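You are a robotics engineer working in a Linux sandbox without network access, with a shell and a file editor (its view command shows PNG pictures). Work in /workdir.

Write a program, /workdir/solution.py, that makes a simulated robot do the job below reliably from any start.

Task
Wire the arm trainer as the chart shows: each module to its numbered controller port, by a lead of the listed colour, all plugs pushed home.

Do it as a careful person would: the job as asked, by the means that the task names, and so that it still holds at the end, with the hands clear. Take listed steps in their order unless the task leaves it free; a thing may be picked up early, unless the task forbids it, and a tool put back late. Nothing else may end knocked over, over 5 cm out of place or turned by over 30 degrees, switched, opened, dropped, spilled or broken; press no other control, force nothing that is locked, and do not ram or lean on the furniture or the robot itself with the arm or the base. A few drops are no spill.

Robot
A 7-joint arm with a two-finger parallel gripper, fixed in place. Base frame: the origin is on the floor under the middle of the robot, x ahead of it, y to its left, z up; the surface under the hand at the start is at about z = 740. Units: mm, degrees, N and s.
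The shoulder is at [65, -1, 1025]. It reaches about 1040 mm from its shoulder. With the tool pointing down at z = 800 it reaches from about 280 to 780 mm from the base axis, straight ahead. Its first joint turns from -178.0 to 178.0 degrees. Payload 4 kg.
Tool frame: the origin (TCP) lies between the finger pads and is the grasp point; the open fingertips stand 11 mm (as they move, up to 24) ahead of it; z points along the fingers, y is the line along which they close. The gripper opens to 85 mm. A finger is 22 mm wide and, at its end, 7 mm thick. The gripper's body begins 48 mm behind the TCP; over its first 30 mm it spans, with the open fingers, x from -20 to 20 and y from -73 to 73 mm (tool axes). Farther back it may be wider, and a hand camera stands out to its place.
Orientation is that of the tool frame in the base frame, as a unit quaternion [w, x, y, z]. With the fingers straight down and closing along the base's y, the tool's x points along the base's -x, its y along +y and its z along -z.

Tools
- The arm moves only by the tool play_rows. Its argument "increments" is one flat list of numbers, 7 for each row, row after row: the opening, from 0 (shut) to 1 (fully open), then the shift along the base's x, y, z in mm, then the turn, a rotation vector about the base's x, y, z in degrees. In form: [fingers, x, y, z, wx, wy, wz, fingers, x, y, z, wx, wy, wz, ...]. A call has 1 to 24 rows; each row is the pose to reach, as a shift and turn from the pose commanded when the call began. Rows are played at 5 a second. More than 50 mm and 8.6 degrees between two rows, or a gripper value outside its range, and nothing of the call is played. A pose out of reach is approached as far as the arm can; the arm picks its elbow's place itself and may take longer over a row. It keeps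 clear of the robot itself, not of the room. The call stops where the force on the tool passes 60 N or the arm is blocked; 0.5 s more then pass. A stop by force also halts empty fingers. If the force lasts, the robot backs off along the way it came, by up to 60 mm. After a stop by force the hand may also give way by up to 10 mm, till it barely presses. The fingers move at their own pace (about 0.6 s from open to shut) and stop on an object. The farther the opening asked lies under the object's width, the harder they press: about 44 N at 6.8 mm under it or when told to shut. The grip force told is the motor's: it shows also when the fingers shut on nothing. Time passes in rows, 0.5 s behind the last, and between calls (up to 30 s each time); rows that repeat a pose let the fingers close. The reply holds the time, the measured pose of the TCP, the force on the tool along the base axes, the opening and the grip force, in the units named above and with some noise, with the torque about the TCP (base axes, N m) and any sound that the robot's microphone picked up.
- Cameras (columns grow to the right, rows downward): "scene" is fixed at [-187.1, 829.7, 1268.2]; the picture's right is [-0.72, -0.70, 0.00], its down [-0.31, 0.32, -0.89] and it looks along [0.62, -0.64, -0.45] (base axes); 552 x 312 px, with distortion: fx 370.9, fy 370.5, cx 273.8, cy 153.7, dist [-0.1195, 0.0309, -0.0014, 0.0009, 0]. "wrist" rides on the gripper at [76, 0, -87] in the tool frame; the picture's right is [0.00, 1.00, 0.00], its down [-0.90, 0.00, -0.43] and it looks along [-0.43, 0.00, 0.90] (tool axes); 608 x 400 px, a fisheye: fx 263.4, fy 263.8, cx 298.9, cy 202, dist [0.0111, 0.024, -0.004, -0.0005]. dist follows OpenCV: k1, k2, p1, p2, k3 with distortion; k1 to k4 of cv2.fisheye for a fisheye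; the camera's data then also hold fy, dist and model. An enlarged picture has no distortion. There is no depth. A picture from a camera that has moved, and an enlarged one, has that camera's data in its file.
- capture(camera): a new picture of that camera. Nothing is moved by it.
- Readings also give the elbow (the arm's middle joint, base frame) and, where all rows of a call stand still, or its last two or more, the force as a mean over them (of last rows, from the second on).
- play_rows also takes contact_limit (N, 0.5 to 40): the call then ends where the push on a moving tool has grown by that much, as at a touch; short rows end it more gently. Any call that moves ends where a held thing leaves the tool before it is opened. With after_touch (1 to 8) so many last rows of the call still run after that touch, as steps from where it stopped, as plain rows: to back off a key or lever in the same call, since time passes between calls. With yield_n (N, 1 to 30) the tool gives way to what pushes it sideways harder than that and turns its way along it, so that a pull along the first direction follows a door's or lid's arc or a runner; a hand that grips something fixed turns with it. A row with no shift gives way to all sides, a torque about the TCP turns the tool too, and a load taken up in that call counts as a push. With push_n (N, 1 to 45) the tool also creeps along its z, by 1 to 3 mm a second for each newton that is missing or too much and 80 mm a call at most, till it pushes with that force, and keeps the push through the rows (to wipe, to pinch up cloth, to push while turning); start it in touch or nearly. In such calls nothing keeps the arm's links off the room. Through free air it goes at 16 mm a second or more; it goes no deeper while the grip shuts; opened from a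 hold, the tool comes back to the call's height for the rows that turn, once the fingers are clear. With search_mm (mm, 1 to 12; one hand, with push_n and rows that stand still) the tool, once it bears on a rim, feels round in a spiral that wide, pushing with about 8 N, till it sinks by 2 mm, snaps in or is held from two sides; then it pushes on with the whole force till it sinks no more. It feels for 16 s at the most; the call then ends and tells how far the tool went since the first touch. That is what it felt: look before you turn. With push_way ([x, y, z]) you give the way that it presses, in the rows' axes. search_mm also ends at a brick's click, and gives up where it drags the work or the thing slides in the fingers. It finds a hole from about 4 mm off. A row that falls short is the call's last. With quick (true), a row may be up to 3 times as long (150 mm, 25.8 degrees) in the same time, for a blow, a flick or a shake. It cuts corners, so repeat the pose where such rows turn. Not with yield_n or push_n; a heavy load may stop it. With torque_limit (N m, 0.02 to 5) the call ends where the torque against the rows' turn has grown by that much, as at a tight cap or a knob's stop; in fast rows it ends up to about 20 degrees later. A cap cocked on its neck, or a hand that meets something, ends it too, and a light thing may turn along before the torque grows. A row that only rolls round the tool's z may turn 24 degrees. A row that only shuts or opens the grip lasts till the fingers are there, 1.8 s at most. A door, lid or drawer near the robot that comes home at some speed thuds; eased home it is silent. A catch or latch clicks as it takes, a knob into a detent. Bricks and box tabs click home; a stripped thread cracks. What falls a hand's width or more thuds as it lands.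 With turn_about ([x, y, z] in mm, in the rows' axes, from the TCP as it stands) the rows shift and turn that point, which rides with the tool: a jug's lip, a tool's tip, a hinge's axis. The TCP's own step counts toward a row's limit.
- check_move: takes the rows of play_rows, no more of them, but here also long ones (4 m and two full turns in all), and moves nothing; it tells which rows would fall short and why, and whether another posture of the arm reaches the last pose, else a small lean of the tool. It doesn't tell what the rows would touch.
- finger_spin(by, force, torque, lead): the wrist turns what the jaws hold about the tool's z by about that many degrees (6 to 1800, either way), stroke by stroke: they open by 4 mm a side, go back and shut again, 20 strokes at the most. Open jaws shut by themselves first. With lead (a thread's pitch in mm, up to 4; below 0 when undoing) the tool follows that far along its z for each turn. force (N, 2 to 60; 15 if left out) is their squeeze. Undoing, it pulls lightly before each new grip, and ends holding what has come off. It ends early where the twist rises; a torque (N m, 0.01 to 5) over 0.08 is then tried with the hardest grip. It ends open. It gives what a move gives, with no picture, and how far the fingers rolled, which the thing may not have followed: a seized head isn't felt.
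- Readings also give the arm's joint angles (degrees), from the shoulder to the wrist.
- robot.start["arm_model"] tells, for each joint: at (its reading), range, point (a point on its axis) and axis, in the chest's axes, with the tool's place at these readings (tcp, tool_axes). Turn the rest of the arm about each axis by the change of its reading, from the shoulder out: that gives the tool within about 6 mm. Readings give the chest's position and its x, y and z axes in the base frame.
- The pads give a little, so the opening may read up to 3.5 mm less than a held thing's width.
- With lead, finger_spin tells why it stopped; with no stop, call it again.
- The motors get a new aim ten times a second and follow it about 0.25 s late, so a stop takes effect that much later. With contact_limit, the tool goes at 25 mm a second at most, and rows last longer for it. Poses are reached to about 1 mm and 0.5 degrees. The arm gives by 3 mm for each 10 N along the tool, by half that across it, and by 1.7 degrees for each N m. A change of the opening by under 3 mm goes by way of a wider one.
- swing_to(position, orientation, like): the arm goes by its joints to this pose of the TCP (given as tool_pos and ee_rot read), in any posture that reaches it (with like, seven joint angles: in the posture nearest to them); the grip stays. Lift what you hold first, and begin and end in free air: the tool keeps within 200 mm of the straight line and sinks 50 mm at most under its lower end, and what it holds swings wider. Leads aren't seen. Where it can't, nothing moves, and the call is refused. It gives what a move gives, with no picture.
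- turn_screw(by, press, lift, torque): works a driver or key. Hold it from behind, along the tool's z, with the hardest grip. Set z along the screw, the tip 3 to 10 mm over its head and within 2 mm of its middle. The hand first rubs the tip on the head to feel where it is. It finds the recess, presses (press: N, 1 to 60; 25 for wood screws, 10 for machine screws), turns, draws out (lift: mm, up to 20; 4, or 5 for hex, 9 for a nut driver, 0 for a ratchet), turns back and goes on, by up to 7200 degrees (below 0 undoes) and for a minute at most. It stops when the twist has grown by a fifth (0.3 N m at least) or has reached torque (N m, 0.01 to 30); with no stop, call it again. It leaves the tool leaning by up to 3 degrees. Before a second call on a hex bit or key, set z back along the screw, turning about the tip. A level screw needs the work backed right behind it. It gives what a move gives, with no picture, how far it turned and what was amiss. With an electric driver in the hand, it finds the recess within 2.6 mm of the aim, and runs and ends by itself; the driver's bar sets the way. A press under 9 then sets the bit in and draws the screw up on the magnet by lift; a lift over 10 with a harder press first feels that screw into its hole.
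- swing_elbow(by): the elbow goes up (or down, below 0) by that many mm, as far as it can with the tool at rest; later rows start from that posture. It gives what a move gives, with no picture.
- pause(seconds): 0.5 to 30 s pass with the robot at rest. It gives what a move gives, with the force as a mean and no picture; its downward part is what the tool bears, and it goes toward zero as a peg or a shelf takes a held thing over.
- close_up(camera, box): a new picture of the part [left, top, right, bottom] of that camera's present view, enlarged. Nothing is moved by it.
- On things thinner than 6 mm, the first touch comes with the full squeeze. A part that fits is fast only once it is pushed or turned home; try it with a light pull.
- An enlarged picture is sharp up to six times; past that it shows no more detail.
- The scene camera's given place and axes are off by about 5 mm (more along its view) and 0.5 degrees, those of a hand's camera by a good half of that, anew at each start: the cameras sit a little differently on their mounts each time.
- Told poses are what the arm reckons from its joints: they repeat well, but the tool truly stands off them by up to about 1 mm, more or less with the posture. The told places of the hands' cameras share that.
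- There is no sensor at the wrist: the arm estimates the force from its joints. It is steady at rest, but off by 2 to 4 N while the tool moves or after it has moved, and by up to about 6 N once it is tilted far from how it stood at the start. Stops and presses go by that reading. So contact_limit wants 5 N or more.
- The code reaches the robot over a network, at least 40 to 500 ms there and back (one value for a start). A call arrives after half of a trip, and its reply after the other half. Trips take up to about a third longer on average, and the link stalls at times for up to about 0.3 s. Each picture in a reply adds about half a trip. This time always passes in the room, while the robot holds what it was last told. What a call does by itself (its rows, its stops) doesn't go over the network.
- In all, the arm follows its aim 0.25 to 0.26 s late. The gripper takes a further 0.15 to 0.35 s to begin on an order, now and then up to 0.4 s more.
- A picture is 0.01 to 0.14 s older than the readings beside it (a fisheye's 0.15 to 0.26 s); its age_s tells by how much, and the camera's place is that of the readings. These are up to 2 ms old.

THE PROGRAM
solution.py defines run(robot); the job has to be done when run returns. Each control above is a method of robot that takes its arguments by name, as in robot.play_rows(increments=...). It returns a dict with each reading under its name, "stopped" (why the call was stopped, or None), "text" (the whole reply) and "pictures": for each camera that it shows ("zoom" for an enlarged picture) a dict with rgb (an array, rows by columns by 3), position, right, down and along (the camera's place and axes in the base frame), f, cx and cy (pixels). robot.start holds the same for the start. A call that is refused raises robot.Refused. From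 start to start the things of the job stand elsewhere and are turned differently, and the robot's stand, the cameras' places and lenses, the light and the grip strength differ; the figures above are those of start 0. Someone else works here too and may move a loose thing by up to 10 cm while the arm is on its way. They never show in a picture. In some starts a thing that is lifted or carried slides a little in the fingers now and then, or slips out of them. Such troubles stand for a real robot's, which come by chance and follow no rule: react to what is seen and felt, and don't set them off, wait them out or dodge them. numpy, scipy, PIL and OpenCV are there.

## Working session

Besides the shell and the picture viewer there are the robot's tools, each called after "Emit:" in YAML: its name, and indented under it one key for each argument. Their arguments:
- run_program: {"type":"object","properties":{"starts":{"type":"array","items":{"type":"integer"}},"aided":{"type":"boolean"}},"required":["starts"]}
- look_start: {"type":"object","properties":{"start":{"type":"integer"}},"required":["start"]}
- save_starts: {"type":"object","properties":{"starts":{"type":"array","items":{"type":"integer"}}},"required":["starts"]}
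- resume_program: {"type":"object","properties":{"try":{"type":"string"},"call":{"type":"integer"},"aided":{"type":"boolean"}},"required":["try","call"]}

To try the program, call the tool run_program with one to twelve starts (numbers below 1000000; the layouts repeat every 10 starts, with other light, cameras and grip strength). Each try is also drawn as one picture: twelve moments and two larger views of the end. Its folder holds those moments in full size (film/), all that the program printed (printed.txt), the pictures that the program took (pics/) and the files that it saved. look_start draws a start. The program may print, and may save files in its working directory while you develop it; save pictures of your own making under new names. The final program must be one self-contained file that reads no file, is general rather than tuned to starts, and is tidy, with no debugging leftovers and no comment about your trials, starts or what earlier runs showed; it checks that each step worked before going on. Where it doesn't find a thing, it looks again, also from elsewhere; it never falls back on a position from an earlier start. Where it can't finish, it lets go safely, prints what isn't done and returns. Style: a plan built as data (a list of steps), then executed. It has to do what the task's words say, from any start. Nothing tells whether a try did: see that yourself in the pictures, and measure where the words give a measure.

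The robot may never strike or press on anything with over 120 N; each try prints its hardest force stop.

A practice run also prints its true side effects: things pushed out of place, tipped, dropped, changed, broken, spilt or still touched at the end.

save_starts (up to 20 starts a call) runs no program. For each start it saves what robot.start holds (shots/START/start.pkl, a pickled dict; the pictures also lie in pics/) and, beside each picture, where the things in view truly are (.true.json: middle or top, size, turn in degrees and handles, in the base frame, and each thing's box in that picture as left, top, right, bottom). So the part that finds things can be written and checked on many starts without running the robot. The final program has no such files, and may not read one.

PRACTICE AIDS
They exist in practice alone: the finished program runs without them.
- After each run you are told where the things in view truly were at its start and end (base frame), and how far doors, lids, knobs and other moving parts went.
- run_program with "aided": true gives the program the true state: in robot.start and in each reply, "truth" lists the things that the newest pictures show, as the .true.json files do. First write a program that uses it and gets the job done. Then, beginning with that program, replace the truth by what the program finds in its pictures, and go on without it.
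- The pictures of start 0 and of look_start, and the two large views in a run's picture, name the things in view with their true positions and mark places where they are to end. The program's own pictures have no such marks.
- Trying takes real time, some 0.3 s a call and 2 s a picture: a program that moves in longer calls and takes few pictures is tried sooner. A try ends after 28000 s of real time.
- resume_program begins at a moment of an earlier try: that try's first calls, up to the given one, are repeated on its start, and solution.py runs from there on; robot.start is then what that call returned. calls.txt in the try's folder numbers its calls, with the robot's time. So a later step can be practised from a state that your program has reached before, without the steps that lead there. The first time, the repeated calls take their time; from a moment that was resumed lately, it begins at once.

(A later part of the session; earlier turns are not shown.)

```bash
cd /workdir; cat src/c_survey.py
```

```text
# ---------------------------------------------------------------------------- the survey

# The sockets in the deck's frame, whose origin is the middle of the controller's top.
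SOCKETS = np.vstack([grid((-76, -38, 0, 38, 76), (-21, 21), (0,)),
                     grid((-135, -25, 85, 195), (-107, 123), (0,)), grid((-135, 195), (8,), (0,))])
PORTS, MODULES = np.split(np.arange(len(SOCKETS)), 2)


def find_mat(pictures):
    """The rough frame of the trainer's deck, from the blue mat; its y points away from the robot."""
    points = raster((-1200, 1200, -1200, 1200), 10) + (TABLE_Z + 15) * UP
    blue = 0
    for view in map(View.of, pictures):
        red, green, tint = cv2.split(cv2.GaussianBlur(view.rgb * white_balance(view.rgb), (0, 0), 1))
        mask = (tint - red > 0.13 * (tint + 15)) & (tint > 1.03 * green) & (tint > 35)
        blue = np.maximum(blue, view.sample(points, mask.astype(np.float32)))
    fits = []
    for angle in range(0, 180, 2):
        x, y, _ = abs(raster((-550, 551, -551, 550), 10) @ euler("Z", angle)).transpose(2, 0, 1)
        shape = 1.5 * ((x < MAT[1]) & (y < MAT[3])) - 0.5 * ((x < MAT[1] + 40) & (y < MAT[3] + 40))
        score = cv2.filter2D(blue, -1, shape.astype(np.float32), borderType=cv2.BORDER_CONSTANT)
        fits.append((score.max() / (shape > 0).sum(), angle, score.argmax()))
    share, angle, index = max(fits)
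    if share < 0.25:
        return None
    centre = points.reshape(-1, 3)[index] + 25 * UP
    return frame(euler("Z", angle if heading(angle + 90) @ centre > 0 else angle - 180), centre)


def search_mat(arm):
    """Finds the mat in the first pictures, or else by looking round."""
    deck = find_mat(arm.robot.start["pictures"].values())
    pictures = []
    for side in (60, 20, -20, -60):
        if deck is not None:
            break
        arm.move(frame(attitude(side, 25), 450 * heading(side) + (TABLE_Z + 380) * UP))
        pictures += arm.call("capture", camera="wrist")["pictures"].values()
        deck = find_mat(pictures)
    if deck is None:
        raise Trouble("the trainer's mat is nowhere to be seen")
    return deck


def calibrate(views, deck, doubt):
    """The camera's true mount and the deck's frame, from the sockets that several views show.

    doubt is how far the deck's height may be off.
    """
    sights = [(view, ring) for view in views for ring in find_rings(view, deck, (-280, 280, -200, 200), 0.72)]
    if len(sights) < 30:
        return None
    rings, votes = np.array([ring for _, ring in sights]), []
    for angle in range(-10, 11):
        shifts = (apply(inv(deck), rings)[:, None] - SOCKETS @ euler("Z", angle).T).reshape(-1, 3)
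        support = np.exp(-(cdist(shifts, shifts) / 8) ** 2).sum(1)
        votes.append((support.max(), angle, *shifts[support.argmax()]))
    _, angle, *shift = max(votes)
    deck = deck @ frame(euler("Z", angle), shift)
    gaps = cdist(rings, apply(deck, SOCKETS))
    sure = gaps.min(1) < 15
    sockets = SOCKETS[gaps.argmin(1)[sure]] - RING_DEPTH * UP
    to_camera = np.array([inv(view.pose) for view, _ in sights])[sure]
    seen = apply(to_camera, rings[sure, None])[:, 0]

    def unpack(x):
        return frame(turn(x[3:6]), x[:3]), deck @ frame(euler("Z", x[9]), (x[7], x[8], doubt * x[6]))

    def residuals(x):
        mount, true_deck = unpack(x)
        local = apply(inv(mount) @ to_camera @ true_deck, sockets[:, None])[:, 0]
        errors = local[:, :2] - seen[:, :2] / seen[:, 2:] * local[:, 2:]
        return np.concatenate([errors.ravel() / 0.3, x[:3] / 3, x[3:6] / 0.4, x[6:7]])

    fit = least_squares(residuals, np.zeros(10), loss="soft_l1")
    dbg("calibrate", len(sights), int(sure.sum()), len(np.unique(sockets, axis=0)), "rms", 0.3 * fit.fun[:-7].std(), "mount", fit.x[:3], fit.x[3:6], "deck", place(unpack(fit.x)[1]), bearing(unpack(fit.x)[1][:3, 0]))  #D
    return unpack(fit.x) if len(np.unique(sockets, axis=0)) >= 17 and np.median(abs(fit.fun)) < 4 else None


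def lettering(shade):
    """The writing in a strip (bright on dark), cut out and brought to a standard size."""
    shade = cv2.normalize(shade.astype(np.float32), None, 0, 255, cv2.NORM_MINMAX).astype(np.uint8)
    _, ink = cv2.threshold(shade, 0, 1, cv2.THRESH_OTSU)
    letters = [part for part in blobs(ink) if np.ptp(part[:, 1]) > 0.18 * len(ink)
               and part.min() > 0 and (part.max(0) < np.array(ink.shape[::-1]) - 1).all()]
    if not letters:
        raise Trouble("some writing can't be read")
    x, y, width, height = cv2.boundingRect(np.vstack(letters).astype(np.int32))
    cut = cv2.resize(shade[y:y + height, x:x + width].astype(np.float32), (96, 24), interpolation=cv2.INTER_AREA)
    cut = cv2.GaussianBlur(cut, (0, 0), 1.2)
    return (cut - cut.mean()).ravel() / norm(cut - cut.mean())


def pair_up(written, printed):
    """For each piece of writing on the chart, the index of the same one on the trainer."""
    likeness = np.array(written) @ np.array(printed).T
    rows, matches = linear_sum_assignment(-likeness)
    dbg("likeness", likeness[rows, matches], "next", np.sort(likeness, 1)[:, -2])  #D
    if np.sort(likeness[rows, matches])[1] < 0.35:      # the last one is told by being left over
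        raise Trouble("the chart's writing doesn't match the trainer's")
    return matches


def chart_bars(view, gains, count):
    """The chart's coloured bars from top to bottom, as (colour, left end, right end)."""
    balanced = cv2.GaussianBlur(view.rgb * white_balance(view.rgb), (0, 0), 0.7)
    pale, bright = balanced.min(2), balanced.max(2)
    paper = morph(pale, cv2.MORPH_DILATE, 6) > 0.7 * np.percentile(pale, 90)
    masks = colour_masks(view.rgb, gains)
    bars = []
    coloured = ((bright - pale > 0.24 * (bright + 25)) & paper).astype(np.uint8)
    for part in blobs(cv2.morphologyEx(coloured, cv2.MORPH_CLOSE, np.ones((1, 15)))):     # letters may cut a bar
        shares = {colour: mask[part[:, 1], part[:, 0]].mean() for colour, mask in masks.items()}
        if len(part) < 80 or max(shares.values()) < 0.3:
            continue
        along, across = np.linalg.svd(part - part.mean(0), full_matrices=False)[2]
        reach = part @ along * np.sign(along[0])
        if 3 < np.ptp(reach) / (np.ptp(part @ across) + 1) < 14:
            ends = part[reach < reach.min() + 2].mean(0), part[reach > reach.max() - 2].mean(0)
            bars.append((len(part), max(shares, key=shares.get), *ends))
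    if len(bars) < count:
        raise Trouble("the chart isn't fully in view")
    bars = sorted(bars, key=lambda bar: -bar[0])[:count]
    return sorted((bar[1:] for bar in bars), key=lambda bar: bar[1][1] + bar[2][1])


def chart_layout(bars):
    """Maps the chart (a bar runs from x = 0 to 1; y counts rows) to pixels."""
    ends = np.array([end for bar in bars for end in bar[1:]])
    sheet = grid(range(len(bars)), (0, 1))[:, ::-1]
    warp, agree = cv2.findHomography(sheet, ends, cv2.RANSAC, 0.04 * norm(ends[1] - ends[0]))
    if warp is None or not agree.reshape(-1, 2).any(1).all() or agree.sum() < len(ends) - 3:
        raise Trouble("the chart's rows aren't made out")

    def to_pixels(points):
        return cv2.perspectiveTransform(np.array(points, np.float32, ndmin=3), warp)

    return to_pixels


def read_chart(arm, deck, gains, count):
    """The chart's rows as (colour, lettering of the number, lettering of the name)."""
    wide = arm.photo(apply(deck, grid((-330, 330), (200, 440), (0,)).tolist() + [[0, 400, 260]]))
    extent = chart_layout(chart_bars(wide, gains, count))(grid((-0.4, 2.2), (-0.8, count - 0.2)))[0]
    rays = np.column_stack([(extent - wide.centre) / wide.focal, np.ones(4)])
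    view = arm.photo(apply(wide.pose, 500 * rays))
    bars = chart_bars(view, gains, count)
    to_pixels = chart_layout(bars)

    def strip(left, right, row):
        points = np.dstack(np.meshgrid(np.arange(left, right, 0.003), row + np.linspace(-0.46, 0.46, 48)))
        return lettering(255 - cv2.remap(view.rgb.max(2), to_pixels(points), None, cv2.INTER_LINEAR,
                                         borderMode=cv2.BORDER_REPLICATE))

    return [(bar[0], strip(-0.27, -0.02, row), strip(1.015, 2.04, row)) for row, bar in enumerate(bars)]


@lru_cache(None)
def hand_parts(opening):
    """Points on the parts of the hand, in the tool frame; with each part the least gap that will do, and an ample one."""
    half, sides = opening / 2, np.array([[-1], [1]])

    def both(x, y, z):
        return grid(x, (sides * y).ravel(), z)

    tips = both((-PAD, 0, PAD), (BODY[1] + 2, half + 1, half + 7), (FINGERTIP,))
    fingers = [both((-PAD, PAD), (BODY[1] + 2, half + 7), (12, 0, -10)), both((-PAD, PAD), (half + 14,), (14, 2, -12))]
    links = [both((-19.5, 19.5), (8, 16, half + 13), (-15, -27, -42, -60)), both((-14, 14), (34, 44), (-25,)),
             both((-14, 14), (56,), (-45,)), both((-14, 14), (68,), (-68,))]
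    rest = [heading(np.arange(0, 360, 30.0)) * radius + z * UP
            for radius, z in ((40, -78), (40, -105), (44, -140), (48, -190), (52, -250), (55, -310))]
    rest += [grid((-54,), (-16, 0, 16), (-83, -102, -122)), both((68, 87), (13,), (-82,)),
             both((95,), (13,), (-102,)), both((75,), (15, 45), (-145, -170))]
    return (tips, -1.5, 0.5), (np.vstack(fingers), -1.5, 3.5), (np.vstack(links), -3, 7), (np.vstack(rest), 4, 18)


class Relief:
    """How high things stand on the table, as a map from above."""

    STEP, HALF = 2.0, 760

    def __init__(self, centre):
        self.corner = centre[:2] - self.HALF
        self.heights = np.full((int(2 * self.HALF / self.STEP),) * 2, TABLE_Z, np.float32)

    def cells(self, points):
        return np.clip(np.rint((points[..., :2] - self.corner) / self.STEP).astype(int), 0, len(self.heights) - 1)

    def add(self, pose, box, top):
        """Puts a block on the map, given in the frame of a pose."""
        outline = apply(pose, corners(box, top))
        block = cv2.fillConvexPoly(np.zeros(self.heights.shape, np.uint8), self.cells(outline), 1) > 0
        self.heights[block] = np.maximum(self.heights[block], outline[:, 2].max())

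    def at(self, points, image=None):
        cells = self.cells(points)
        return (self.heights if image is None else image)[cells[..., 1], cells[..., 0]]

    @cached_property
    def layers(self):
        """The heights that occur; and for each, how far the cells lie outside what is at least so high."""
        def within(mask):
            return self.STEP * np.minimum(cv2.distanceTransform(mask.astype(np.uint8), cv2.DIST_L2, 5), self.HALF)

        levels = np.unique(self.heights)
        return levels, np.dstack([within(self.heights < level) - within(self.heights >= level) for level in levels])

    def gap(self, points):
        """How far points are from the nearest thing on the finished map; below 0 within it."""
        levels, outside = self.layers
        aside, above = self.at(points, outside), points[..., 2:].astype(np.float32) - levels
        return (np.sqrt(np.maximum(aside, 0) ** 2 + np.maximum(above, 0) ** 2)
                + np.minimum(np.maximum(aside, above), 0)).min(-1)


Plug = namedtuple("Plug", "colour pose strand agreement", defaults=(0, 1))


class Bench:
    """What is known of the trainer and the leads; `look` brings it up to date."""

    def __init__(self, arm):
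        self.arm = arm
        arm.fingers(AJAR)
        self.home = search_mat(arm)                     # the deck's frame as it stood at first
        views = self.view_sockets()
        arm.mount, self.home = calibrate(views, self.home, 20)
        self.touch_deck()
        arm.mount, self.home = calibrate(views, self.home, 0) or (arm.mount, self.home)
        self.deck = self.home
        self.seated = {}                                # socket: its plug, posed in the deck's frame
        self.gains = self.marks = None

    def view_sockets(self):
        """Pictures of the trainer with the hand turned different ways, enough to calibrate by."""
        views = []
        for along, side in ((-70, 160), (-70, 20), (130, 20), (130, 130), (30, 140), (30, 40), (-70, 90)):
            side += bearing(self.home[:3, 0])
            self.arm.move(self.arm.aimed(apply(self.home, along * AHEAD) - 80 * heading(side), 300, side, 25))
            views.append(self.arm.photo(apply(self.home, corners((along - 130, along + 130, -150, 165)))))
            if len(views) >= 4 and calibrate(views, self.home, 20):
                return views
        raise Trouble("the trainer's sockets aren't found")

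    def touch_deck(self):
        """Feels the deck's height with the fingertips, between the rows of ports."""
        above = frame(attitude(bearing(self.home[:3, 0]) + 165, 0), place(self.home) + (FINGERTIP + 18) * UP)
        self.arm.move(shifted(above, 60 * UP), above)
        if self.arm.feel(-36 * UP, step=1.5):
            dbg("felt", self.arm.pose[2, 3] - FINGERTIP - self.home[2, 3], place(self.arm.pose))  #D
            self.home = shifted(self.home, (self.arm.pose[2, 3] - FINGERTIP - self.home[2, 3]) * UP)
        self.arm.move(shifted(above, 60 * UP))

    def socket(self, index):
        return apply(self.deck, SOCKETS[index])

    def read_wiring(self):
        """The chart's rows as (colour, port's socket, module's socket)."""
        for across in (0, -120, 120):
            try:
                self.look(across)
                names = [self.printed(socket, MODULE_LABEL) for socket in MODULES]
                numbers = [self.printed(socket, (-16, 16, 9, 28) if SOCKETS[socket, 1] > 0
                                        else (-16, 16, -28, -9)) for socket in PORTS]
                self.arm.move(self.arm.aimed(apply(self.home, [across, 190, 0]), 460,
                                             bearing(self.home[:3, 1]), 58))
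                colours, chart_numbers, chart_names = zip(*read_chart(self.arm, self.home, self.gains, len(names)))
                return list(zip(colours, PORTS[pair_up(chart_numbers, numbers)],
                                MODULES[pair_up(chart_names, names)]))
            except Trouble as trouble:
                dbg("chart", trouble)  #D
                reason = trouble
        raise reason

    def printed(self, socket, box):
        return lettering(self.top.sample(apply(self.deck, SOCKETS[socket] + raster(box, 0.3))).min(2))

    def look(self, across=0.0):
        """Looks down on it all, from the middle or from farther along the mat."""
        side = bearing(self.home[:3, 1])
        axes = attitude(side, 16)
        eye = apply(self.home, [across, -70, 420 - DECK])
        self.arm.move(frame(axes, eye - axes @ place(self.arm.camera_in_tool)))
        self.arm.unwind()
        self.top = self.top_view()
        if self.gains is None:
            self.gains = white_balance(self.top.sample(apply(self.deck, raster(PLATE, 1))))
        self.masks = colour_masks(self.top.rgb, self.gains)
        self.follow_trainer()
        for socket in list(self.seated):
            if not self.still_seated(socket):
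                dbg("UNSEATED", socket)  #D
                del self.seated[socket]
        self.map_relief()
        self.find_plugs()
        dbg_top(self)  #D

    def still_seated(self, socket):
        """Whether a plug's colour shows over its socket, and the socket's ring doesn't."""
        plug = self.seated[socket]
        mask = self.masks[plug.colour]
        body = self.top.cover(np.zeros_like(mask), self.deck @ plug.pose, BODY - 1, 1) > 0
        dbg2("seated", socket, mask[body].mean())  #D
        return mask[body].mean() > 0.1 and not find_rings(
            self.top, self.deck @ frame(origin=SOCKETS[socket]), (-13, 13, -13, 13), 0.75)

    def top_view(self):
        """Three enlarged pictures, put together as one that looks straight down."""
        views = [self.arm.photo(apply(self.home, corners((left, left + 400, -200, 215), -DECK)))
                 for left in (-560, 160, -200)]
        pose = frame(self.home[:3, :3] @ euler("X", 180), place(views[0].pose))
        (x, y, height), step = apply(inv(self.home), place(pose)) + DECK * UP, 0.7
        top = View(np.zeros((int(560 / step), int(1240 / step), 3), np.uint8), pose, [height / step] * 2,
                   ((620 + x) / step, (290 - y) / step))
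        quad = apply(self.home, corners(PLATE))
        for view in views:
            warp = cv2.getPerspectiveTransform(*[v.project(quad).astype(np.float32) for v in (view, top)])
            cv2.warpPerspective(view.rgb, warp, top.rgb.shape[1::-1], top.rgb, borderMode=cv2.BORDER_TRANSPARENT)
        return top

    def follow_trainer(self):
        """Finds the deck anew by the marks that are printed on it."""
        points = apply(self.deck, raster((-340, 340, -270, 270), 0.6))
        features, traits = cv2.SIFT_create(3000).detectAndCompute(self.top.sample(points).min(2), None)
        found = apply(self.deck, [(0.6 * f.pt[0] - 340, 270 - 0.6 * f.pt[1], 0) for f in features])
        if self.marks is None:
            local = apply(inv(self.deck), found)
            left, right, near, far = MODULE_LABEL
            offset = local[:, None] - SOCKETS[MODULES]
            flat = ((abs(local[:, 0]) < CONTROLLER[1] - 5) & (abs(local[:, 1]) < CONTROLLER[3] - 3)
                    | ((offset[..., 0] > left) & (offset[..., 0] < right)
                       & (offset[..., 1] > near) & (offset[..., 1] < far)).any(1))
            self.marks = local[flat, :2], traits[flat]
        pairs = [(a.queryIdx, a.trainIdx) for a, b in cv2.BFMatcher().knnMatch(self.marks[1], traits, k=2)
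                 if a.distance < 0.85 * b.distance]
        if len(pairs) < 12:
            raise Trouble("the trainer isn't made out")
        before, now = self.marks[0][[a for a, _ in pairs]], found[[b for _, b in pairs], :2]
        motion, agree = cv2.estimateAffinePartial2D(before, now, ransacReprojThreshold=1.2)
        if motion is None or agree.sum() < 12:
            raise Trouble("the trainer isn't made out")
        before, now = before[agree[:, 0] > 0].mean(0), now[agree[:, 0] > 0].mean(0)
        axes = euler("Z", bearing(motion[:, 0]))
        self.deck = frame(axes, [*(now - axes[:2, :2] @ before), self.deck[2, 3]])
        dbg("deck", apply(inv(self.home), place(self.deck)), round(float(bearing(self.deck[:3, 0]) - bearing(self.home[:3, 0])), 2), "marks", int(agree.sum()))  #D

    def map_relief(self):
        """Maps what a plug can lie on (ground) and what the hand has to keep off (solid)."""
        self.ground = Relief(place(self.home))
        self.ground.add(self.home, MAT, -DECK)
        self.ground.add(self.deck, PLATE, 8 - DECK)
        self.ground.add(self.deck, CONTROLLER, 0)
        modules = [self.deck @ frame(origin=SOCKETS[socket]) for socket in MODULES]
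        for module in modules:
            self.ground.add(module, MODULE, 0)
        self.solid = deepcopy(self.ground)
        for module in modules:
            self.solid.add(module, MODULE_PART, 23)
        for socket in self.seated:
            for half, top in ((6.5, 2 * BODY[0]), (3, PLUG_HEIGHT)):       # body and boot
                self.solid.add(self.deck @ frame(origin=SOCKETS[socket]), (-half, half) * 2, top)
        for rise in range(0, 400, 50):                  # the chart leans back behind the mat
            self.solid.add(self.home, (-340, 340, 205 + rise / 4, 700), rise + 20)
        self.solid.add(self.home, (MAT[1] + 15, 740, -60, 500), 40)     # things may lie beside it

    def lying_at(self, pixel):
        """Where the middle of a plug is that lies on the ground and shows at this pixel."""
        points = self.top.on_level(pixel, np.arange(self.deck[2, 3] + BODY[2], TABLE_Z, -0.5))
        return points[np.argmax(points[:, 2] - BODY[2] <= self.ground.at(points) + 0.01)]

    def find_plugs(self):
        """Finds the loose plugs, and for each the strand of cable that it belongs to."""
        self.loose, self.strands = [], {}
        clues, scale = Clues(self.top, self.gains, place(self.home)), self.top.scale(place(self.home))
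        cover = self.top.cover
        for colour, mask in self.masks.items():
            joined, found = mask.copy(), []
            thickness = cv2.distanceTransform(morph(mask, cv2.MORPH_CLOSE, 0.8 * scale), cv2.DIST_L2, 5) / scale
            for socket, plug in self.seated.items():
                if plug.colour == colour:
                    cover(thickness, self.deck @ plug.pose, BODY + 2, 0)
            while thickness.max() > 3.4:            # thicker than cable
                pixel = np.unravel_index(thickness.argmax(), thickness.shape)[::-1]
                start = frame(origin=self.lying_at(pixel))
                rough, _ = clues.fit(start, colour, np.diag([5, 5, 0]), (0, 0, 180), effort=20)
                pose, agreement = max((clues.fit(guess, colour, np.diag([2, 2, 0]), (15, 10, 10), effort=15)
                                       for guess in (rough, rough @ REVERSED)), key=lambda fit: fit[1])
                dbg2("blob", colour, apply(inv(self.home), place(pose)), bearing(pose[:3, 0]), agreement, thickness.max())  #D
                cover(thickness, start, (7, 7, 0), 0)
                on_part = self.solid.at(place(pose)) > self.ground.at(place(pose))      # parts have colours too
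                if agreement > 0.6 + 0.28 * on_part and all(norm(place(pose) - place(p)) > 10 for p, _ in found):
                    middle = self.lying_at(self.top.project(place(pose)))
                    found.append((frame(euler("Z", bearing(pose[:3, 0])), middle), agreement))
                    cover(thickness, pose, BODY + 1, 0)
                    cover(joined, pose, (25, 1, 0), 1)
            self.strands[colour] = cv2.connectedComponents(morph(joined, cv2.MORPH_DILATE, 3 * scale))[1]
            self.loose += [Plug(colour, pose, self.strand_at(colour, place(pose)), agreement)
                           for pose, agreement in found]

    def strand_at(self, colour, point):
        strands = self.strands[colour]
        x, y = np.clip(np.rint(self.top.project(point)).astype(int), 0, np.array(strands.shape[::-1]) - 1)
        return strands[y, x]
```

```bash
cd /workdir; cat src/a_base.py
```

```text
"""Wires the arm trainer as its chart shows.

The hand camera surveys the trainer and reads the chart; from that a plan is made, one step for
each lead. A plug lies flat but goes in upright, so it is gripped at a slant from behind and the
hand then tips over. While the first plug of a lead is carried, the second hangs free and is laid
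down where it can be gripped in the same way.

Poses are 4 x 4 matrices in the base frame (or stacks of them); units are mm, degrees and N.
A plug's frame lies in the middle of its body, with x along the pin.
"""
from collections import namedtuple
from contextlib import suppress
from copy import deepcopy
from functools import cached_property, lru_cache

import cv2
import numpy as np
from numpy.linalg import inv, norm
from scipy.optimize import least_squares, linear_sum_assignment
from scipy.spatial.distance import cdist
from scipy.spatial.transform import Rotation

AHEAD, ASIDE, UP = np.eye(3)
TABLE_Z = 740.0

# The leads.
BODY = np.array([13.0, 6.0, 6.0])       # half sizes of a plug's body
ROUNDING = 2.1                          # radius of its edges
TIP = np.array([27.0, 0.0, 0.0])        # end of the pin
BOOT = np.array([-21.0, 0.0, 0.0])      # where the cable leaves the plug
DIAGONAL = 17.0                         # across the body's edges
PIN = 14.0
PLUG_HEIGHT = 34.0                      # of a seated plug
CABLE = 284.0
BEND = 22.0                             # the length over which a hanging cable bends

# Range of hue; strong and weak channel; their least contrast; brightness from which glare sets in.
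COLOURS = {"red": (-12, 12, 0, 2, 0.34, 170),
           "orange": (12, 39, 0, 2, 0.39, 170),
           "yellow": (39, 70, 0, 2, 0.33, 170),
           "green": (105, 160, 1, 2, 0.20, 190),
           "blue": (205, 236, 2, 1, 0.22, 255)}

# The trainer: boxes as (left, right, near, far), heights above the mat.
DECK = 30.0                             # tops of the controller and the modules
RING_DEPTH = 0.7                        # a socket's ring shows this far under the deck
MAT = (-437, 437, -183, 183)
PLATE = (-220, 220, -160, 160)
CONTROLLER = (-98, 98, -50, 50)
MODULE = (-80, 20, -40, 24)             # from its socket, as are the next two
MODULE_PART = (-76, -29, -14, 19)
MODULE_LABEL = (-79, 19, -39, -18)

# The hand.
STROKE = 85.0
FINGERTIP = 23.8                        # ahead of the TCP when nearly shut
PAD = 11.0                              # half a finger's width
AJAR = 25.0                             # the opening with which a plug is approached and left

UNFIT = 1000.0                          # a pose that costs this much can't be used


class Trouble(Exception):
    """A step didn't work out as it should."""


# ---------------------------------------------------------------------------- geometry

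def wrap(angle):
    return (angle + 180) % 360 - 180


def heading(angle):
    angle = np.radians(angle)
    return np.stack([np.cos(angle), np.sin(angle), np.zeros_like(angle)], -1)


def bearing(vector):
    return np.degrees(np.arctan2(vector[..., 1], vector[..., 0]))


def unit(vector):
    return vector / (norm(vector, axis=-1, keepdims=True) + 1e-9)


def level_distance(a, b):
    return norm(a[..., :2] - b[..., :2], axis=-1)


def euler(order, *angles):
    angles = np.stack(np.broadcast_arrays(*angles), -1)
    turns = Rotation.from_euler(order, angles.reshape(-1, len(order)), degrees=True)
    return turns.as_matrix().reshape(angles.shape[:-1] + (3, 3))


def turn(vector):
    turns = Rotation.from_rotvec(np.reshape(vector, (-1, 3)), degrees=True)
    return turns.as_matrix().reshape(np.shape(vector) + (3,))


def turn_between(a, b):
    """The rotation vector, in base axes, from the orientation of pose a to that of pose b."""
    return Rotation.from_matrix(b[..., :3, :3] @ inv(a[..., :3, :3])).as_rotvec(degrees=True)


def frame(axes=np.eye(3), origin=(0, 0, 0)):
    pose = np.tile(np.eye(4), np.broadcast_shapes(np.shape(axes)[:-2], np.shape(origin)[:-1]) + (1, 1))
    pose[..., :3, :3], pose[..., :3, 3] = axes, origin
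    return pose


def place(pose):
    return pose[..., :3, 3]


def shifted(pose, shift):
    return frame(pose[..., :3, :3], place(pose) + shift)


def apply(pose, points):
    """Points given in the pose's frame, in the base frame."""
    points = np.asarray(points, float)
    origin = place(pose) if pose.ndim == 2 or points.ndim == 1 else place(pose)[..., None, :]
    return points @ np.swapaxes(pose[..., :3, :3], -1, -2) + origin


def grid(*ranges):
    """All combinations of the values, one to a row."""
    return np.stack(np.meshgrid(*ranges, indexing="ij"), -1).reshape(-1, len(ranges)).astype(float)


def corners(box, z=0.0):
    left, right, near, far = box
    return np.array([[left, near, z], [right, near, z], [right, far, z], [left, far, z]], float)


def raster(box, step):
    """The points of a box as the pixels of a picture taken from above."""
    left, right, near, far = box
    x, y = np.meshgrid(np.arange(left, right, step), np.arange(far, near, -step))
    return np.dstack([x, y, np.zeros_like(x)])


def attitude(side, lean):
    """Tool axes with the camera toward the bearing `side` and the fingers leaning that way."""
    return euler("ZYX", side, -np.asarray(lean), 180)


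def tilt_and_spin(pose):
    """A tool's orientation as its tilt from straight down (a rotation vector) and its camera's bearing."""
    along = pose[..., :3, 2]
    axis = np.cross(-UP, along)
    size = norm(axis, axis=-1, keepdims=True) + 1e-12
    tilt = axis / size * np.degrees(np.arctan2(size, -along[..., 2:]))
    return tilt, bearing((turn(-tilt) @ pose[..., :3, :3])[..., 0])


def shortfall(value, least, ample):
    """The cost of a margin: 0 where it is ample, 10 at the least that will do, unfit below that."""
    return 10 * np.clip((ample - value) / (ample - least), 0, None) + UNFIT * (value < least)


# ---------------------------------------------------------------------------- pictures

def pick_out(image, pixels):
    return cv2.remap(image, pixels.astype(np.float32), None, cv2.INTER_LINEAR)


class View:
    """A picture together with the camera that took it."""

    def __init__(self, rgb, pose, focal, centre, model=None, dist=None):
        self.rgb, self.pose, self.model, self.dist = rgb, pose, model, dist
        self.focal, self.centre = np.array(focal, float), np.array(centre, float)

    @classmethod
    def of(cls, picture):
        axes = np.column_stack([picture["right"], picture["down"], picture["along"]])
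        pose = frame(Rotation.from_matrix(axes).as_matrix(), picture["position"])
        return cls(picture["rgb"], pose, (picture["f"], picture.get("fy", picture["f"])),
                   (picture["cx"], picture["cy"]), picture.get("model"), picture.get("dist"))

    def pixels(self, local):
        """Where points given in the camera's frame appear."""
        if self.model == "fisheye":
            radius = norm(local[..., :2], axis=-1, keepdims=True) + 1e-9
            angle = np.arctan2(radius, local[..., 2:])
            plane = local[..., :2] / radius * angle * np.polyval([*self.dist[3::-1], 1], angle ** 2)
        else:
            plane = local[..., :2] / np.maximum(local[..., 2:], 1e-3)
            if self.dist is not None:
                k1, k2, _, _, k3 = self.dist
                squared = np.minimum((plane ** 2).sum(-1, keepdims=True), 1.5)
                plane = plane * np.polyval([k3, k2, k1, 1], squared)
        return plane * self.focal + self.centre

    def project(self, points):
        return self.pixels(apply(inv(self.pose), points))

    def scale(self, point):
        """Pixels to the mm at that point."""
        return self.focal[0] / apply(inv(self.pose), point)[..., 2]

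    def on_level(self, pixels, z):
        """The points at height z that the pixels of an undistorted picture show."""
        plane = (np.asarray(pixels) - self.centre) / self.focal
        ray = np.concatenate([plane, np.ones_like(plane[..., :1])], -1) @ self.pose[:3, :3].T
        return place(self.pose) + ray * ((z - self.pose[2, 3]) / ray[..., 2])[..., None]

    def sample(self, points, image=None):
        """The picture (or an image that matches it) at a two-dimensional array of points."""
        return pick_out(self.rgb if image is None else image, self.project(points))

    def cover(self, image, pose, half_sizes, value):
        """Paints over a box where it shows, in an image that matches the picture."""
        outline = self.project(apply(pose, grid((-1, 1), (-1, 1), (-1, 1)) * half_sizes))
        return cv2.fillConvexPoly(image, cv2.convexHull(np.rint(outline).astype(np.int32)), value)


def white_balance(rgb):
    """Gains that make the picture's brighter parts grey."""
    pixels = rgb.reshape(-1, 3).astype(np.float32) + 1
    pale = pixels.min(1)
    pixels = pixels[(pale > np.percentile(pale, 55)) & (pixels.max(1) < 250)]
    return 1 / np.median(pixels / pixels.mean(1, keepdims=True), 0)


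def tints(rgb, gains, slack=0):
    """For each colour of lead, how strongly the pixels have it; over 1 is beyond doubt."""
    balanced = cv2.GaussianBlur(rgb.astype(np.float32) * gains.astype(np.float32), (0, 0), 0.6)
    hue, _, value = cv2.split(cv2.cvtColor(balanced, cv2.COLOR_RGB2HSV))
    return {name: ((hue - low + slack) % 360 < high - low + 2 * slack)
            * np.clip((balanced[..., strong] - balanced[..., weak]) / least / (np.minimum(value, glare) + 25), 0, 2)
            for name, (low, high, strong, weak, least, glare) in COLOURS.items()}


def colour_masks(rgb, gains):
    return {name: (tint > 1).astype(np.uint8) for name, tint in tints(rgb, gains).items()}


def morph(mask, operation, radius):
    size = 2 * max(1, int(round(radius))) + 1
    return cv2.morphologyEx(mask, operation, cv2.getStructuringElement(cv2.MORPH_ELLIPSE, (size, size)))


def blobs(mask):
    """The pixels (column, row) of each connected part of a mask."""
    count, labels, boxes, _ = cv2.connectedComponentsWithStats(mask)
    return [np.argwhere(labels[y:y + h, x:x + w] == k)[:, ::-1] + (x, y)
            for k, (x, y, w, h, _) in enumerate(boxes) if k]


def find_rings(view, plane, box, least):
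    """The empty sockets that show within a box on a plane, best first."""
    step, half = 0.4, 23
    radius = np.hypot(*np.mgrid[-half:half + 1, -half:half + 1]) * step
    ring = 1.0 * ((radius > 4.4) & (radius < 7.6)) + 0.8 * ((radius > 2.2) & (radius < 3.0))
    points = apply(plane, raster(box, step))
    score = cv2.matchTemplate(view.sample(points).min(2).astype(np.float32),
                              cv2.GaussianBlur(ring.astype(np.float32), (0, 0), 0.8), cv2.TM_CCOEFF_NORMED)
    peaks = (score == morph(score, cv2.MORPH_DILATE, 10)) & (score > least)
    found = []
    for y, x in sorted(np.argwhere(peaks[1:-1, 1:-1]) + 1, key=lambda at: -score[at[0], at[1]]):
        dx, dy = [(a - c) / (2 * (a - 2 * b + c) - 1e-9)
                  for a, b, c in (score[y, x - 1:x + 2], score[y - 1:y + 2, x])]
        found.append(points[y + half, x + half] + plane[:3, :2] @ [dx * step, -dy * step])
    return found


# ---------------------------------------------------------------------------- a plug in a picture

# Points on the edges of pin and boot: place along the plug; radius; the edge's slope, if it runs lengthwise;
# its weight; the way along the plug in which colour lies; angles round the plug from the camera's side.
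ROUND_EDGES = np.array([(*edge, angle) for *edge, angles in [
    (26.75, 0.7, np.nan, 2.0, 0, (-25, 25)),
    (25.65, 1.2, -0.45, 1.0, 0, (-90, 90)),
    (23.5, 1.7, 0.0, 0.6, 0, (-90, 90)),
    (20.0, 1.7, 0.0, 0.6, 0, (-90, 90)),
    (-13.0, 3.9, np.nan, 1.2, 1, (-45, -15, 15, 45)),
    (-16.5, 3.3, 0.17, 0.6, 0, (-90, 90)),
    (-19.5, 2.8, 0.17, 0.6, 0, (-90, 90)),
    (-21.0, 1.9, np.nan, 1.5, -1, (-25, 25))] for angle in angles])

# Points of a plug, and how much it counts that they have its colour.
PATCHES = np.vstack([grid((-9, -3, 3, 9), (-2.5, 2.5), (0,), (0.125,)), [[-23.5, 0, 0, 0.15]],
                     grid((-19, -17.5, 20, 24), (0,), (0,), (-0.25,))])
PIN_AND_BOOT = grid((19, 21.5, 24, -16.5, -18, -19.5), (0,), (0,))
REVERSED = frame(euler("Z", 180))


def contour(eye):
    """The edges of a plug as they show from each of these places in its frame.

    Gives points, the way the edge runs at each, the way to its coloured side, and their weights.
    """
    core, parts = BODY - ROUNDING - [0, 0.05, 0.05], []
    behind = eye[:, :1] < -BODY[0]
    for axis, count, weight in ((AHEAD, 6, 0.6), (ASIDE, 5, 1.0), (UP, 5, 1.0)):
        for sign in (-1, 1):
            corner = 0
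            for _ in range(2):
                outward = sign * unit(np.cross(axis, eye - corner))
                corner = np.sign(outward) * core
            points = (corner + ROUNDING * outward)[:, None] + np.outer(np.linspace(-1, 1, count), axis * core)
            across = (points * unit(np.cross(AHEAD, eye))[:, None]).sum(-1)
            hidden = behind & (points[..., 0] < -11) & (abs(across) < 4)
            parts.append((*np.broadcast_arrays(points, axis, -outward[:, None]), weight * ~hidden))
    along, radius, slope, weight, coloured, angle = ROUND_EDGES.T[..., None]
    angle = np.arctan2(eye[:, None, 2:], eye[:, None, 1:2]) + np.radians(angle)
    outward = np.cos(angle) * ASIDE + np.sin(angle) * UP
    runs = np.where(np.isnan(slope), np.cross(AHEAD, outward), AHEAD + slope * outward)
    parts.append((*np.broadcast_arrays(along * AHEAD + radius * outward, runs, coloured * AHEAD),
                  weight.T * (behind | (coloured.T < 1))))
    return [np.concatenate(part, 1) for part in zip(*parts)]


def edge_map(rgb, blur):
    """Each pixel's edge as cosine and sine of twice its direction; faint edges count like strong ones."""
    image = cv2.GaussianBlur(np.sqrt(rgb.astype(np.float32) + 4), (0, 0), blur)
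    image -= 0.5 * image.mean(2, keepdims=True)
    dx, dy = blur * cv2.Sobel(image, -1, 1, 0), blur * cv2.Sobel(image, -1, 0, 1)
    xx, yy, xy = (dx * dx).sum(2), (dy * dy).sum(2), (dx * dy).sum(2)
    return np.dstack([yy - xx, -2 * xy]) / (morph(xx + yy, cv2.MORPH_DILATE, 2 * blur) + 0.4)[..., None]


class Clues:
    """The edges and colours of a picture, to which plugs are fitted."""

    def __init__(self, view, gains, point, roll=0.0):
        scale = float(view.scale(point))
        self.rolled = frame(euler("X", roll))       # the plugs are known to be turned so about their pins
        self.view, self.tints = view, tints(view.rgb, gains, slack=8)
        self.shade = np.log(cv2.GaussianBlur(view.rgb.max(2).astype(np.float32), (0, 0), 0.4 * scale) + 10)
        blurs = sorted({max(blur, 0.7 / scale) for blur in (0.7, 0.35, 0.17)}, reverse=True)
        self.levels = [(blur, edge_map(view.rgb, blur * scale)) for blur in blurs]

    def agreement(self, poses, colour, level=-1):
        """How well plugs at these poses agree with the picture; about 1 for a clear one."""
        (blur, edges), tint = self.levels[level], self.tints[colour]
        local = inv(self.view.pose) @ poses @ self.rolled

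        def pixels(points):
            return self.view.pixels(apply(local, points))

        points, runs, inward, weights = contour(place(inv(local)))
        at = pixels(points)
        runs, reach = pixels(points + runs) - at, (pixels(points + inward) - at) * (0.35 + 1.5 * blur)
        weights = weights * norm(runs, axis=-1)
        cos, sin = np.moveaxis(unit(runs), -1, 0)
        match = (pick_out(edges, at) * np.dstack([cos * cos - sin * sin, 2 * cos * sin])).sum(-1)
        step = pick_out(tint, at + reach) - pick_out(tint, at - reach)
        match *= np.where(inward.any(-1), np.clip(0.15 + 2.5 * step, 0, 1), 1)
        filled = np.clip(2 * pick_out(tint, pixels(PATCHES[None, :, :3])) - 0.6, 0, 1) @ PATCHES[:, 3]
        gleam = np.tanh(2 * pick_out(self.shade, pixels(PIN_AND_BOOT[None])) @ np.sign(PIN_AND_BOOT[:, 0]) / 3)
        return (match * weights).sum(1) / weights.sum(1) + 0.3 * filled + 0.1 * gleam

    def fit(self, pose, colour, shifts, turns, effort=80):
        """The best pose for a plug near the given one, and its agreement.

        shifts are three vectors, and turns three angles about the plug's axes, by which it may well be off.
        """
        chance = np.random.default_rng(0)

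        def posed(x):
            return shifted(pose @ frame(turn(x[..., 3:] * turns)), x[..., :3] @ shifts)

        trials = chance.normal(size=(40 * effort, 6))
        for level, (blur, _) in enumerate(self.levels):
            for _ in range(5):
                merit = self.agreement(posed(trials), colour, level) - 0.006 * (trials ** 2).sum(1)
                best = trials[np.argsort(-merit)[:effort]]
                a, b, c = best[chance.integers(effort, size=(3, 8 * effort))]
                trials = np.vstack([best, a + 0.6 * (b - c) + chance.normal(0, 0.02 * blur, a.shape)])
        found = posed(best[:1])
        return found[0], self.agreement(found, colour)[0]

    def confirm(self, pose, colour, narrow, wide):
        """Fits a plug within narrow bounds, unless the picture clearly asks for the wide ones."""
        (near, fair), (far, better) = self.fit(pose, colour, *narrow, effort=30), self.fit(pose, colour, *wide)
        dbg("fit near", apply(inv(pose), place(near)), turn_between(frame(), inv(pose) @ near), fair, "far", apply(inv(pose), place(far)), turn_between(frame(), inv(pose) @ far), better)  #D
        return (far, better) if better > fair + 0.08 else (near, fair)
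```

```bash
cd /workdir; sed -n 258,360p src/d_work.py; cat dev/sides.py; cat dev/summ.py; cat dev/rp.py
```

```text
    def check_grip(self, view, doubt):
        """Finds how the plug sits in the fingers, since it may slide or turn; tells whether it was made out."""
        pose = self.arm.pose @ self.grip
        axes = pose[:3, :3].T
        roll = 45 * (self.arm.reply["opening"] > DIAGONAL - 2)
        pose, agreement = Clues(view, self.bench.gains, place(pose), roll).confirm(
            pose, self.colour, (axes * [[doubt], [0.7], [0.3]], (0.7, 0.5 * doubt, 0.5)),
            (axes * [[4], [0.7], [3]], (0.7, 13, 0.5)))
        if agreement > 0.6:
            self.grip = inv(self.arm.pose) @ pose
        dbg("held tip", apply(self.grip, TIP), "angle", np.degrees(np.arctan2(self.grip[0, 0], self.grip[2, 0])), agreement)  #D
        dbg_grip(self)  #D
        return agreement > 0.6

    def hanging(self, axes, tip):
        """The tool's poses with these axes at which the lead's free plug hangs with its tip at a point."""
        plug = frame(axes) @ self.grip
        aside = BEND * np.sqrt(2 * np.clip(1 - plug[..., 2:3, 0], 0, 2)) * unit(np.cross(UP, plug[..., :3, 1]))
        return frame(axes, tip + (drawn_length(plug, -UP) + norm(TIP - BOOT)) * UP - aside - apply(plug, BOOT))

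    def drawing(self, axes, spot):
        """The tool's poses with these axes at which the lead has just drawn its free plug to a spot."""
        plug, way = frame(axes) @ self.grip, unit(spot[:3, 0] - 0.7 * UP)
        return frame(axes, apply(spot, BOOT) - (drawn_length(plug, way) - 6) * way - apply(plug, BOOT))

    def handiest(self, poses, like):
        """Of several series of poses (in columns), the one that the arm does best with its hand about as in `like`."""
        near = self.arm.within_reach(poses)
        cost = ((self.arm.strain(near) + norm(place(near) - place(poses), axis=-1)).max(0) + self.crowding(near[-1])
                + norm(turn_between(like, poses[0]), axis=-1) / 8)
        return near[:, cost.argmin()]

    def lay(self, tip_now, spot, then):
        """Lifts the lead till its other plug hangs free, and lays that one down at the spot.

        then is the tool's next pose; the less the hand turns till then, the better the plug stays put.
        """
        arm, ahead = self.arm, spot[:3, 0]
        dbg("lay at", apply(inv(self.bench.deck), place(spot)), "head", wrap(bearing(spot[:3, 0]) - bearing(self.bench.deck[:3, 0])))  #D
        tip = apply(spot, TIP) - BODY[2] * UP + 12 * ahead
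        high = self.bench.solid.at(np.linspace(tip_now, tip, 60)[:, None] + raster((-12, 13, -13, 12), 6).reshape(-1, 3)).max() + 45
        high += 45 * (high > self.bench.deck[2, 3] + 45 + PLUG_HEIGHT - 1)       # cables arch over seated plugs
        axes = np.concatenate([[arm.pose[:3, :3], then[:3, :3]],
                               attitude(*grid(np.arange(0, 360, 10), (-35, -15, 0, 15, 30, 45, 60)).T)])
        slack, lifted = self.handiest(np.array([self.hanging(axes, point) for point in (
            tip_now - 45 * UP, [*tip_now[:2], high])]), arm.pose)
        arm.move(slack)
        arm.move(lifted, least=10)
        above = tip + 12 * (ahead + UP)
        over, low, leaning, laid = self.handiest(np.array([*(self.hanging(axes, point) for point in (
            [*above[:2], high], above, tip - 18 * ahead - 14 * UP)), self.drawing(axes, spot)]), then)
        dbg("lay turn", norm(turn_between(laid, then)), "high", high)  #D
        arm.glide(over)
        arm.move(low, least=6)
        arm.move(leaning, laid, least=7)
        self.tether = place(spot)

    def put_down(self, spot):
        """Puts the held plug down at the spot."""
        tool = spot @ inv(self.grip)
        dbg("put at", apply(inv(self.bench.deck), place(spot)), "head", wrap(bearing(spot[:3, 0]) - bearing(self.bench.deck[:3, 0])))  #D
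        self.travel(shifted(tool, 14 * UP), 50)
        self.arm.feel(-13 * UP, step=4)
        self.arm.fingers(AJAR)
        self.grip = None
        self.arm.move(shifted(self.arm.pose, 130 * UP))

    # ------------------------------------------------------------------------ plugging in

    def over(self, point, side, height):
        """The tool's pose that holds the plug upright with its tip so high over a point."""
        return standing(point + height * UP, side) @ inv(self.grip)

    def best_side(self, socket, other_end):
        """The bearing from which the hand best brings the plug to a socket, and its cost.

        The cable leaves on the far side. The camera comes low, where it could catch on any cable.
        """
        hole, sides = self.bench.socket(socket), np.arange(0, 360, 10)
        seated = self.over(hole, sides, -PIN)
        astray = abs(wrap(sides - bearing(hole - other_end)))
        column = apply(seated, CAMERA_BLOCK)[:, None] + np.outer((0, 20, 40, 60), UP)
        snags = np.clip(1 - self.bench.top.sample(column, self.arch_gaps) / 40, 0, 1).mean(1)
        cost = (np.maximum(self.burden(seated), self.arm.strain(shifted(seated, 80 * UP)))
                + (astray / 30) ** 2 + np.clip(astray - 100, 0, 40) + 40 * snags)
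        dbg2("side", socket, wrap(sides[cost.argmin()] - bearing(self.bench.deck[:3, 0])), "astray", astray[cost.argmin()], "snags", snags[cost.argmin()], "cost", cost.min())  #D
        return sides[cost.argmin()], cost.min()

    def arch_to(self, goal):
        """Takes the held plug to above a pose, all the way so high that its lead stays clear of the others."""
        poses = self.arm.path(self.arm.pose, goal)
        boots = apply(poses @ self.grip, BOOT) - self.tether - PLUG_HEIGHT * UP
        span = norm(boots[:, :2], axis=1)
        leash = np.clip(max(span[0], span[-1] + 15), 170, 205)
        rise = np.sqrt(np.maximum(leash ** 2 - span ** 2, 55 ** 2)) - boots[:, 2]
        self.arm.move(*shifted(poses, np.maximum(rise, 30 - self.clearance(poses))[:, None] * UP))

    def depth(self, hole):
        return hole[2] - apply(self.arm.pose @ self.grip, TIP)[2]

    def sweep_clear(self, view, hole, side):
        """Pushes a cable that lies at the hole aside with the pin; tells whether there was one."""
        points = hole + 2 * UP + raster((-10, 10, -10, 10), 0.5)
import sys,re,glob,time; sys.path.insert(0,'/workdir/dev')
from rp import *
S.dbg=S.dbg2=lambda *a:None; S.dbg_top=lambda b:None
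def situations(run):
    tops=sorted(int(f[-8:-4]) for f in glob.glob(f'/workdir/runs/{run}/top*.jpg')); out=[]; colour=None; seen=set()
    for l in open(f'/workdir/runs/{run}/log.txt'):
        m=re.match(r'\[(\d+)\] pick (\w+) \[(.*?), (.*?), ',l)
        if m: colour=m[2]; at=(float(m[3]),float(m[4]))
        m=re.match(r'\[(\d+)\] insert (\d+) .* side (\S+)',l)
        if m and m[2] not in seen: seen.add(m[2]); out.append((max(t for t in tops if t<int(m[1])),int(m[2]),float(m[3]),colour,at))
    return out
if __name__=='__main__':
  for run in sys.argv[1:]:
    c=calls(run)
    print(run,'   '.join(f'{s:d}' for s in range(-180,180,30)))
    for n,sock,side,colour,at in situations(run):
        b=bench_at(run,n,c); w=S.Wirer(b.arm,b,[]); p=S.apply(b.deck,[*at,0])
        lead=sorted([q for q in b.loose if q.colour==colour],key=lambda q:S.level_distance(S.place(q.pose),p))[:1]
        w.map_room(lead); w.grip=inv(S.GRASPS.tool[5]); b0=S.bearing(b.deck[:3,0])
        sides=np.arange(-180,180,10); T=w.over(b.socket(sock),sides+b0,-S.PIN)
        col=S.apply(T,S.CAMERA_BLOCK)[:,None]+np.outer((5,20,35,50),S.UP); gap=b.top.sample(col,w.arch_gaps).min(1)
        st=np.maximum(b.arm.strain(T),b.arm.strain(S.shifted(T,80*S.UP))); cr=w.crowding(T)
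        ch=''.join(('#' if s>=1000 else 'X' if k>=1000 else 's' if g<15 else ':' if g<30 else '+' if s+k>10 else '.') for s,k,g in zip(st,cr,gap))
        i=int(round((side+180)/10))%36; print(f'{n:5d} I{sock:2d} {side:5.0f} {ch[:i]}[{ch[i]}]{ch[i+1:]}')
"""summ.py GLOB: one line per step"""
import re,sys,glob,numpy as np
for f in sorted(glob.glob(f'/workdir/runs/{sys.argv[1]}/log.txt')):
    out=[f[14:-8]]; t=0
    for l in open(f):
        m=re.match(r'\[(\d+)\] (.*)',l)
        if not m: continue
        n,s=m[1],m[2]
        if s.startswith('  ..'):
            k=re.search(r' t (\S+)',s); t=float(k[1]) if k else t
            if 'pop' in s or 'thud' in s: out[-1]+=f' <{n} '+s[s.index('heard')+7:][:12]+'>'
            continue
        if s.startswith('ABORT'): out[-1]+=' ABORT'; break
        if s.startswith('STEP'): out.append(f'  {n}@{t:.0f}s row{s[9:11]}:')
        elif s.startswith('pick'):
            k=re.match(r'pick \w+ \[(.*?), (.*?), (.*?)\] head (\S+) grasp (\d+) (\S+)',s); out[-1]+=f' P{n}({float(k[1]):.0f},{float(k[2]):.0f},h{float(k[4]):.0f})g{k[5]}'
        elif s.startswith(('lay at','put at')):
            k=re.match(r'(...) at \[(.*?), (.*?), (.*?)\] head (\S+)',s); out[-1]+=f' {k[1]}({float(k[2]):.0f},{float(k[3]):.0f},h{float(k[5]):.0f})'
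        elif s.startswith('insert'):
            k=re.match(r'insert (\d+) .* side (\S+)',s); out[-1]+=f' I{k[1]}/{float(k[2]):.0f}'
        elif s.startswith('depth'): out[-1]+='.' if float(s.split()[1])>4.5 else 'x'
        elif s.startswith('home'): out[-1]+='!'
        elif s.startswith('NO RING'): out[-1]+='n'
        elif s.startswith('TROUBLE'): out[-1]+=f' **{n} '+s[8:48]+'**'
        elif s.split()[0] in ('SWEEP','HOOKED','SHORT','SWING','UNSEATED','UNPLUG','OPENING','OVER','CRASH','ABORT','REFUSED','chart'): out[-1]+=f' {s.split()[0]}{n}'
        elif s.startswith('END'): out.append('  '+s+f' t {t}')
    print('\n'.join(out))
"""offline helpers: S = the built solution, calls(run) = recorded calls"""
import sys,os,pickle,numpy as np,cv2
os.makedirs('/tmp/rp',exist_ok=True); os.chdir('/tmp/rp'); sys.path.insert(0,'/workdir')
import solution as S
from numpy.linalg import inv,norm
np.set_printoptions(precision=2,suppress=True,linewidth=200)
def calls(run):
    out=[]
    with open(f'/workdir/runs/{run}/calls.pkl','rb') as f:
        while True:
            try: out.append(pickle.load(f))
            except EOFError: return out
def state(run,n=None):
    fs=sorted(f for f in os.listdir(f'/workdir/runs/{run}') if f.startswith('state') and (n is None or int(f[5:9])<=n))
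    return pickle.load(open(f'/workdir/runs/{run}/{fs[-1]}','rb'))
def view(c,n,mount=np.eye(4)):
    v=S.View.of(list(c[n][2]['pictures'].values())[0]); v.pose=v.pose@mount; return v
class Fake:
    class Refused(Exception): pass
    def __init__(s,c,at=0): s.c=c; s.start=c[0][2]; s.i=at
    def __getattr__(s,name):
        def f(**k):
            s.i+=1
            while s.c[s.i][0]!=name: s.i+=1
            return s.c[s.i][2]
        return f
def pose_at(c,n):
    while not(isinstance(c[n][2],dict) and 'tool_pos' in c[n][2]): n-=1
    return c[n][2]
def bench_at(run,n,c=None):
    """the bench as it was after the look that ended with call n"""
    c=c or calls(run); b=S.Bench.__new__(S.Bench); b.arm=S.Arm(Fake(c,n-3)); st=state(run,n); b.arm.mount=st.pop('mount'); b.__dict__.update(st); b.seated={k:S.Plug(*p) for k,p in b.seated.items()}
    b.arm.take(pose_at(c,n)); b.arm.move=lambda *a,**k:None; b.arm.unwind=lambda:None
    b.look(); return b
def sheet(ims,n,W,out='a',names=None):
    ims=[cv2.resize(i if i.ndim==3 else cv2.cvtColor(i,cv2.COLOR_GRAY2RGB),(W,int(i.shape[0]*W/i.shape[1])),interpolation=cv2.INTER_AREA if i.shape[1]>W else cv2.INTER_LINEAR) for i in ims]
    for i,t in zip(ims,names or []): cv2.putText(i,str(t),(3,12),0,0.45,(255,0,255),1)
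    rows=[]
    for k in range(0,len(ims),n):
        r=ims[k:k+n]; H=max(i.shape[0] for i in r); r=np.hstack([np.pad(i,((0,H-i.shape[0]),(0,0),(0,0))) for i in r]); rows.append(np.pad(r,((0,0),(0,n*W-r.shape[1]),(0,0))))
    cv2.imwrite(f'/workdir/v/{out}.png',np.vstack(rows)[...,::-1])
```

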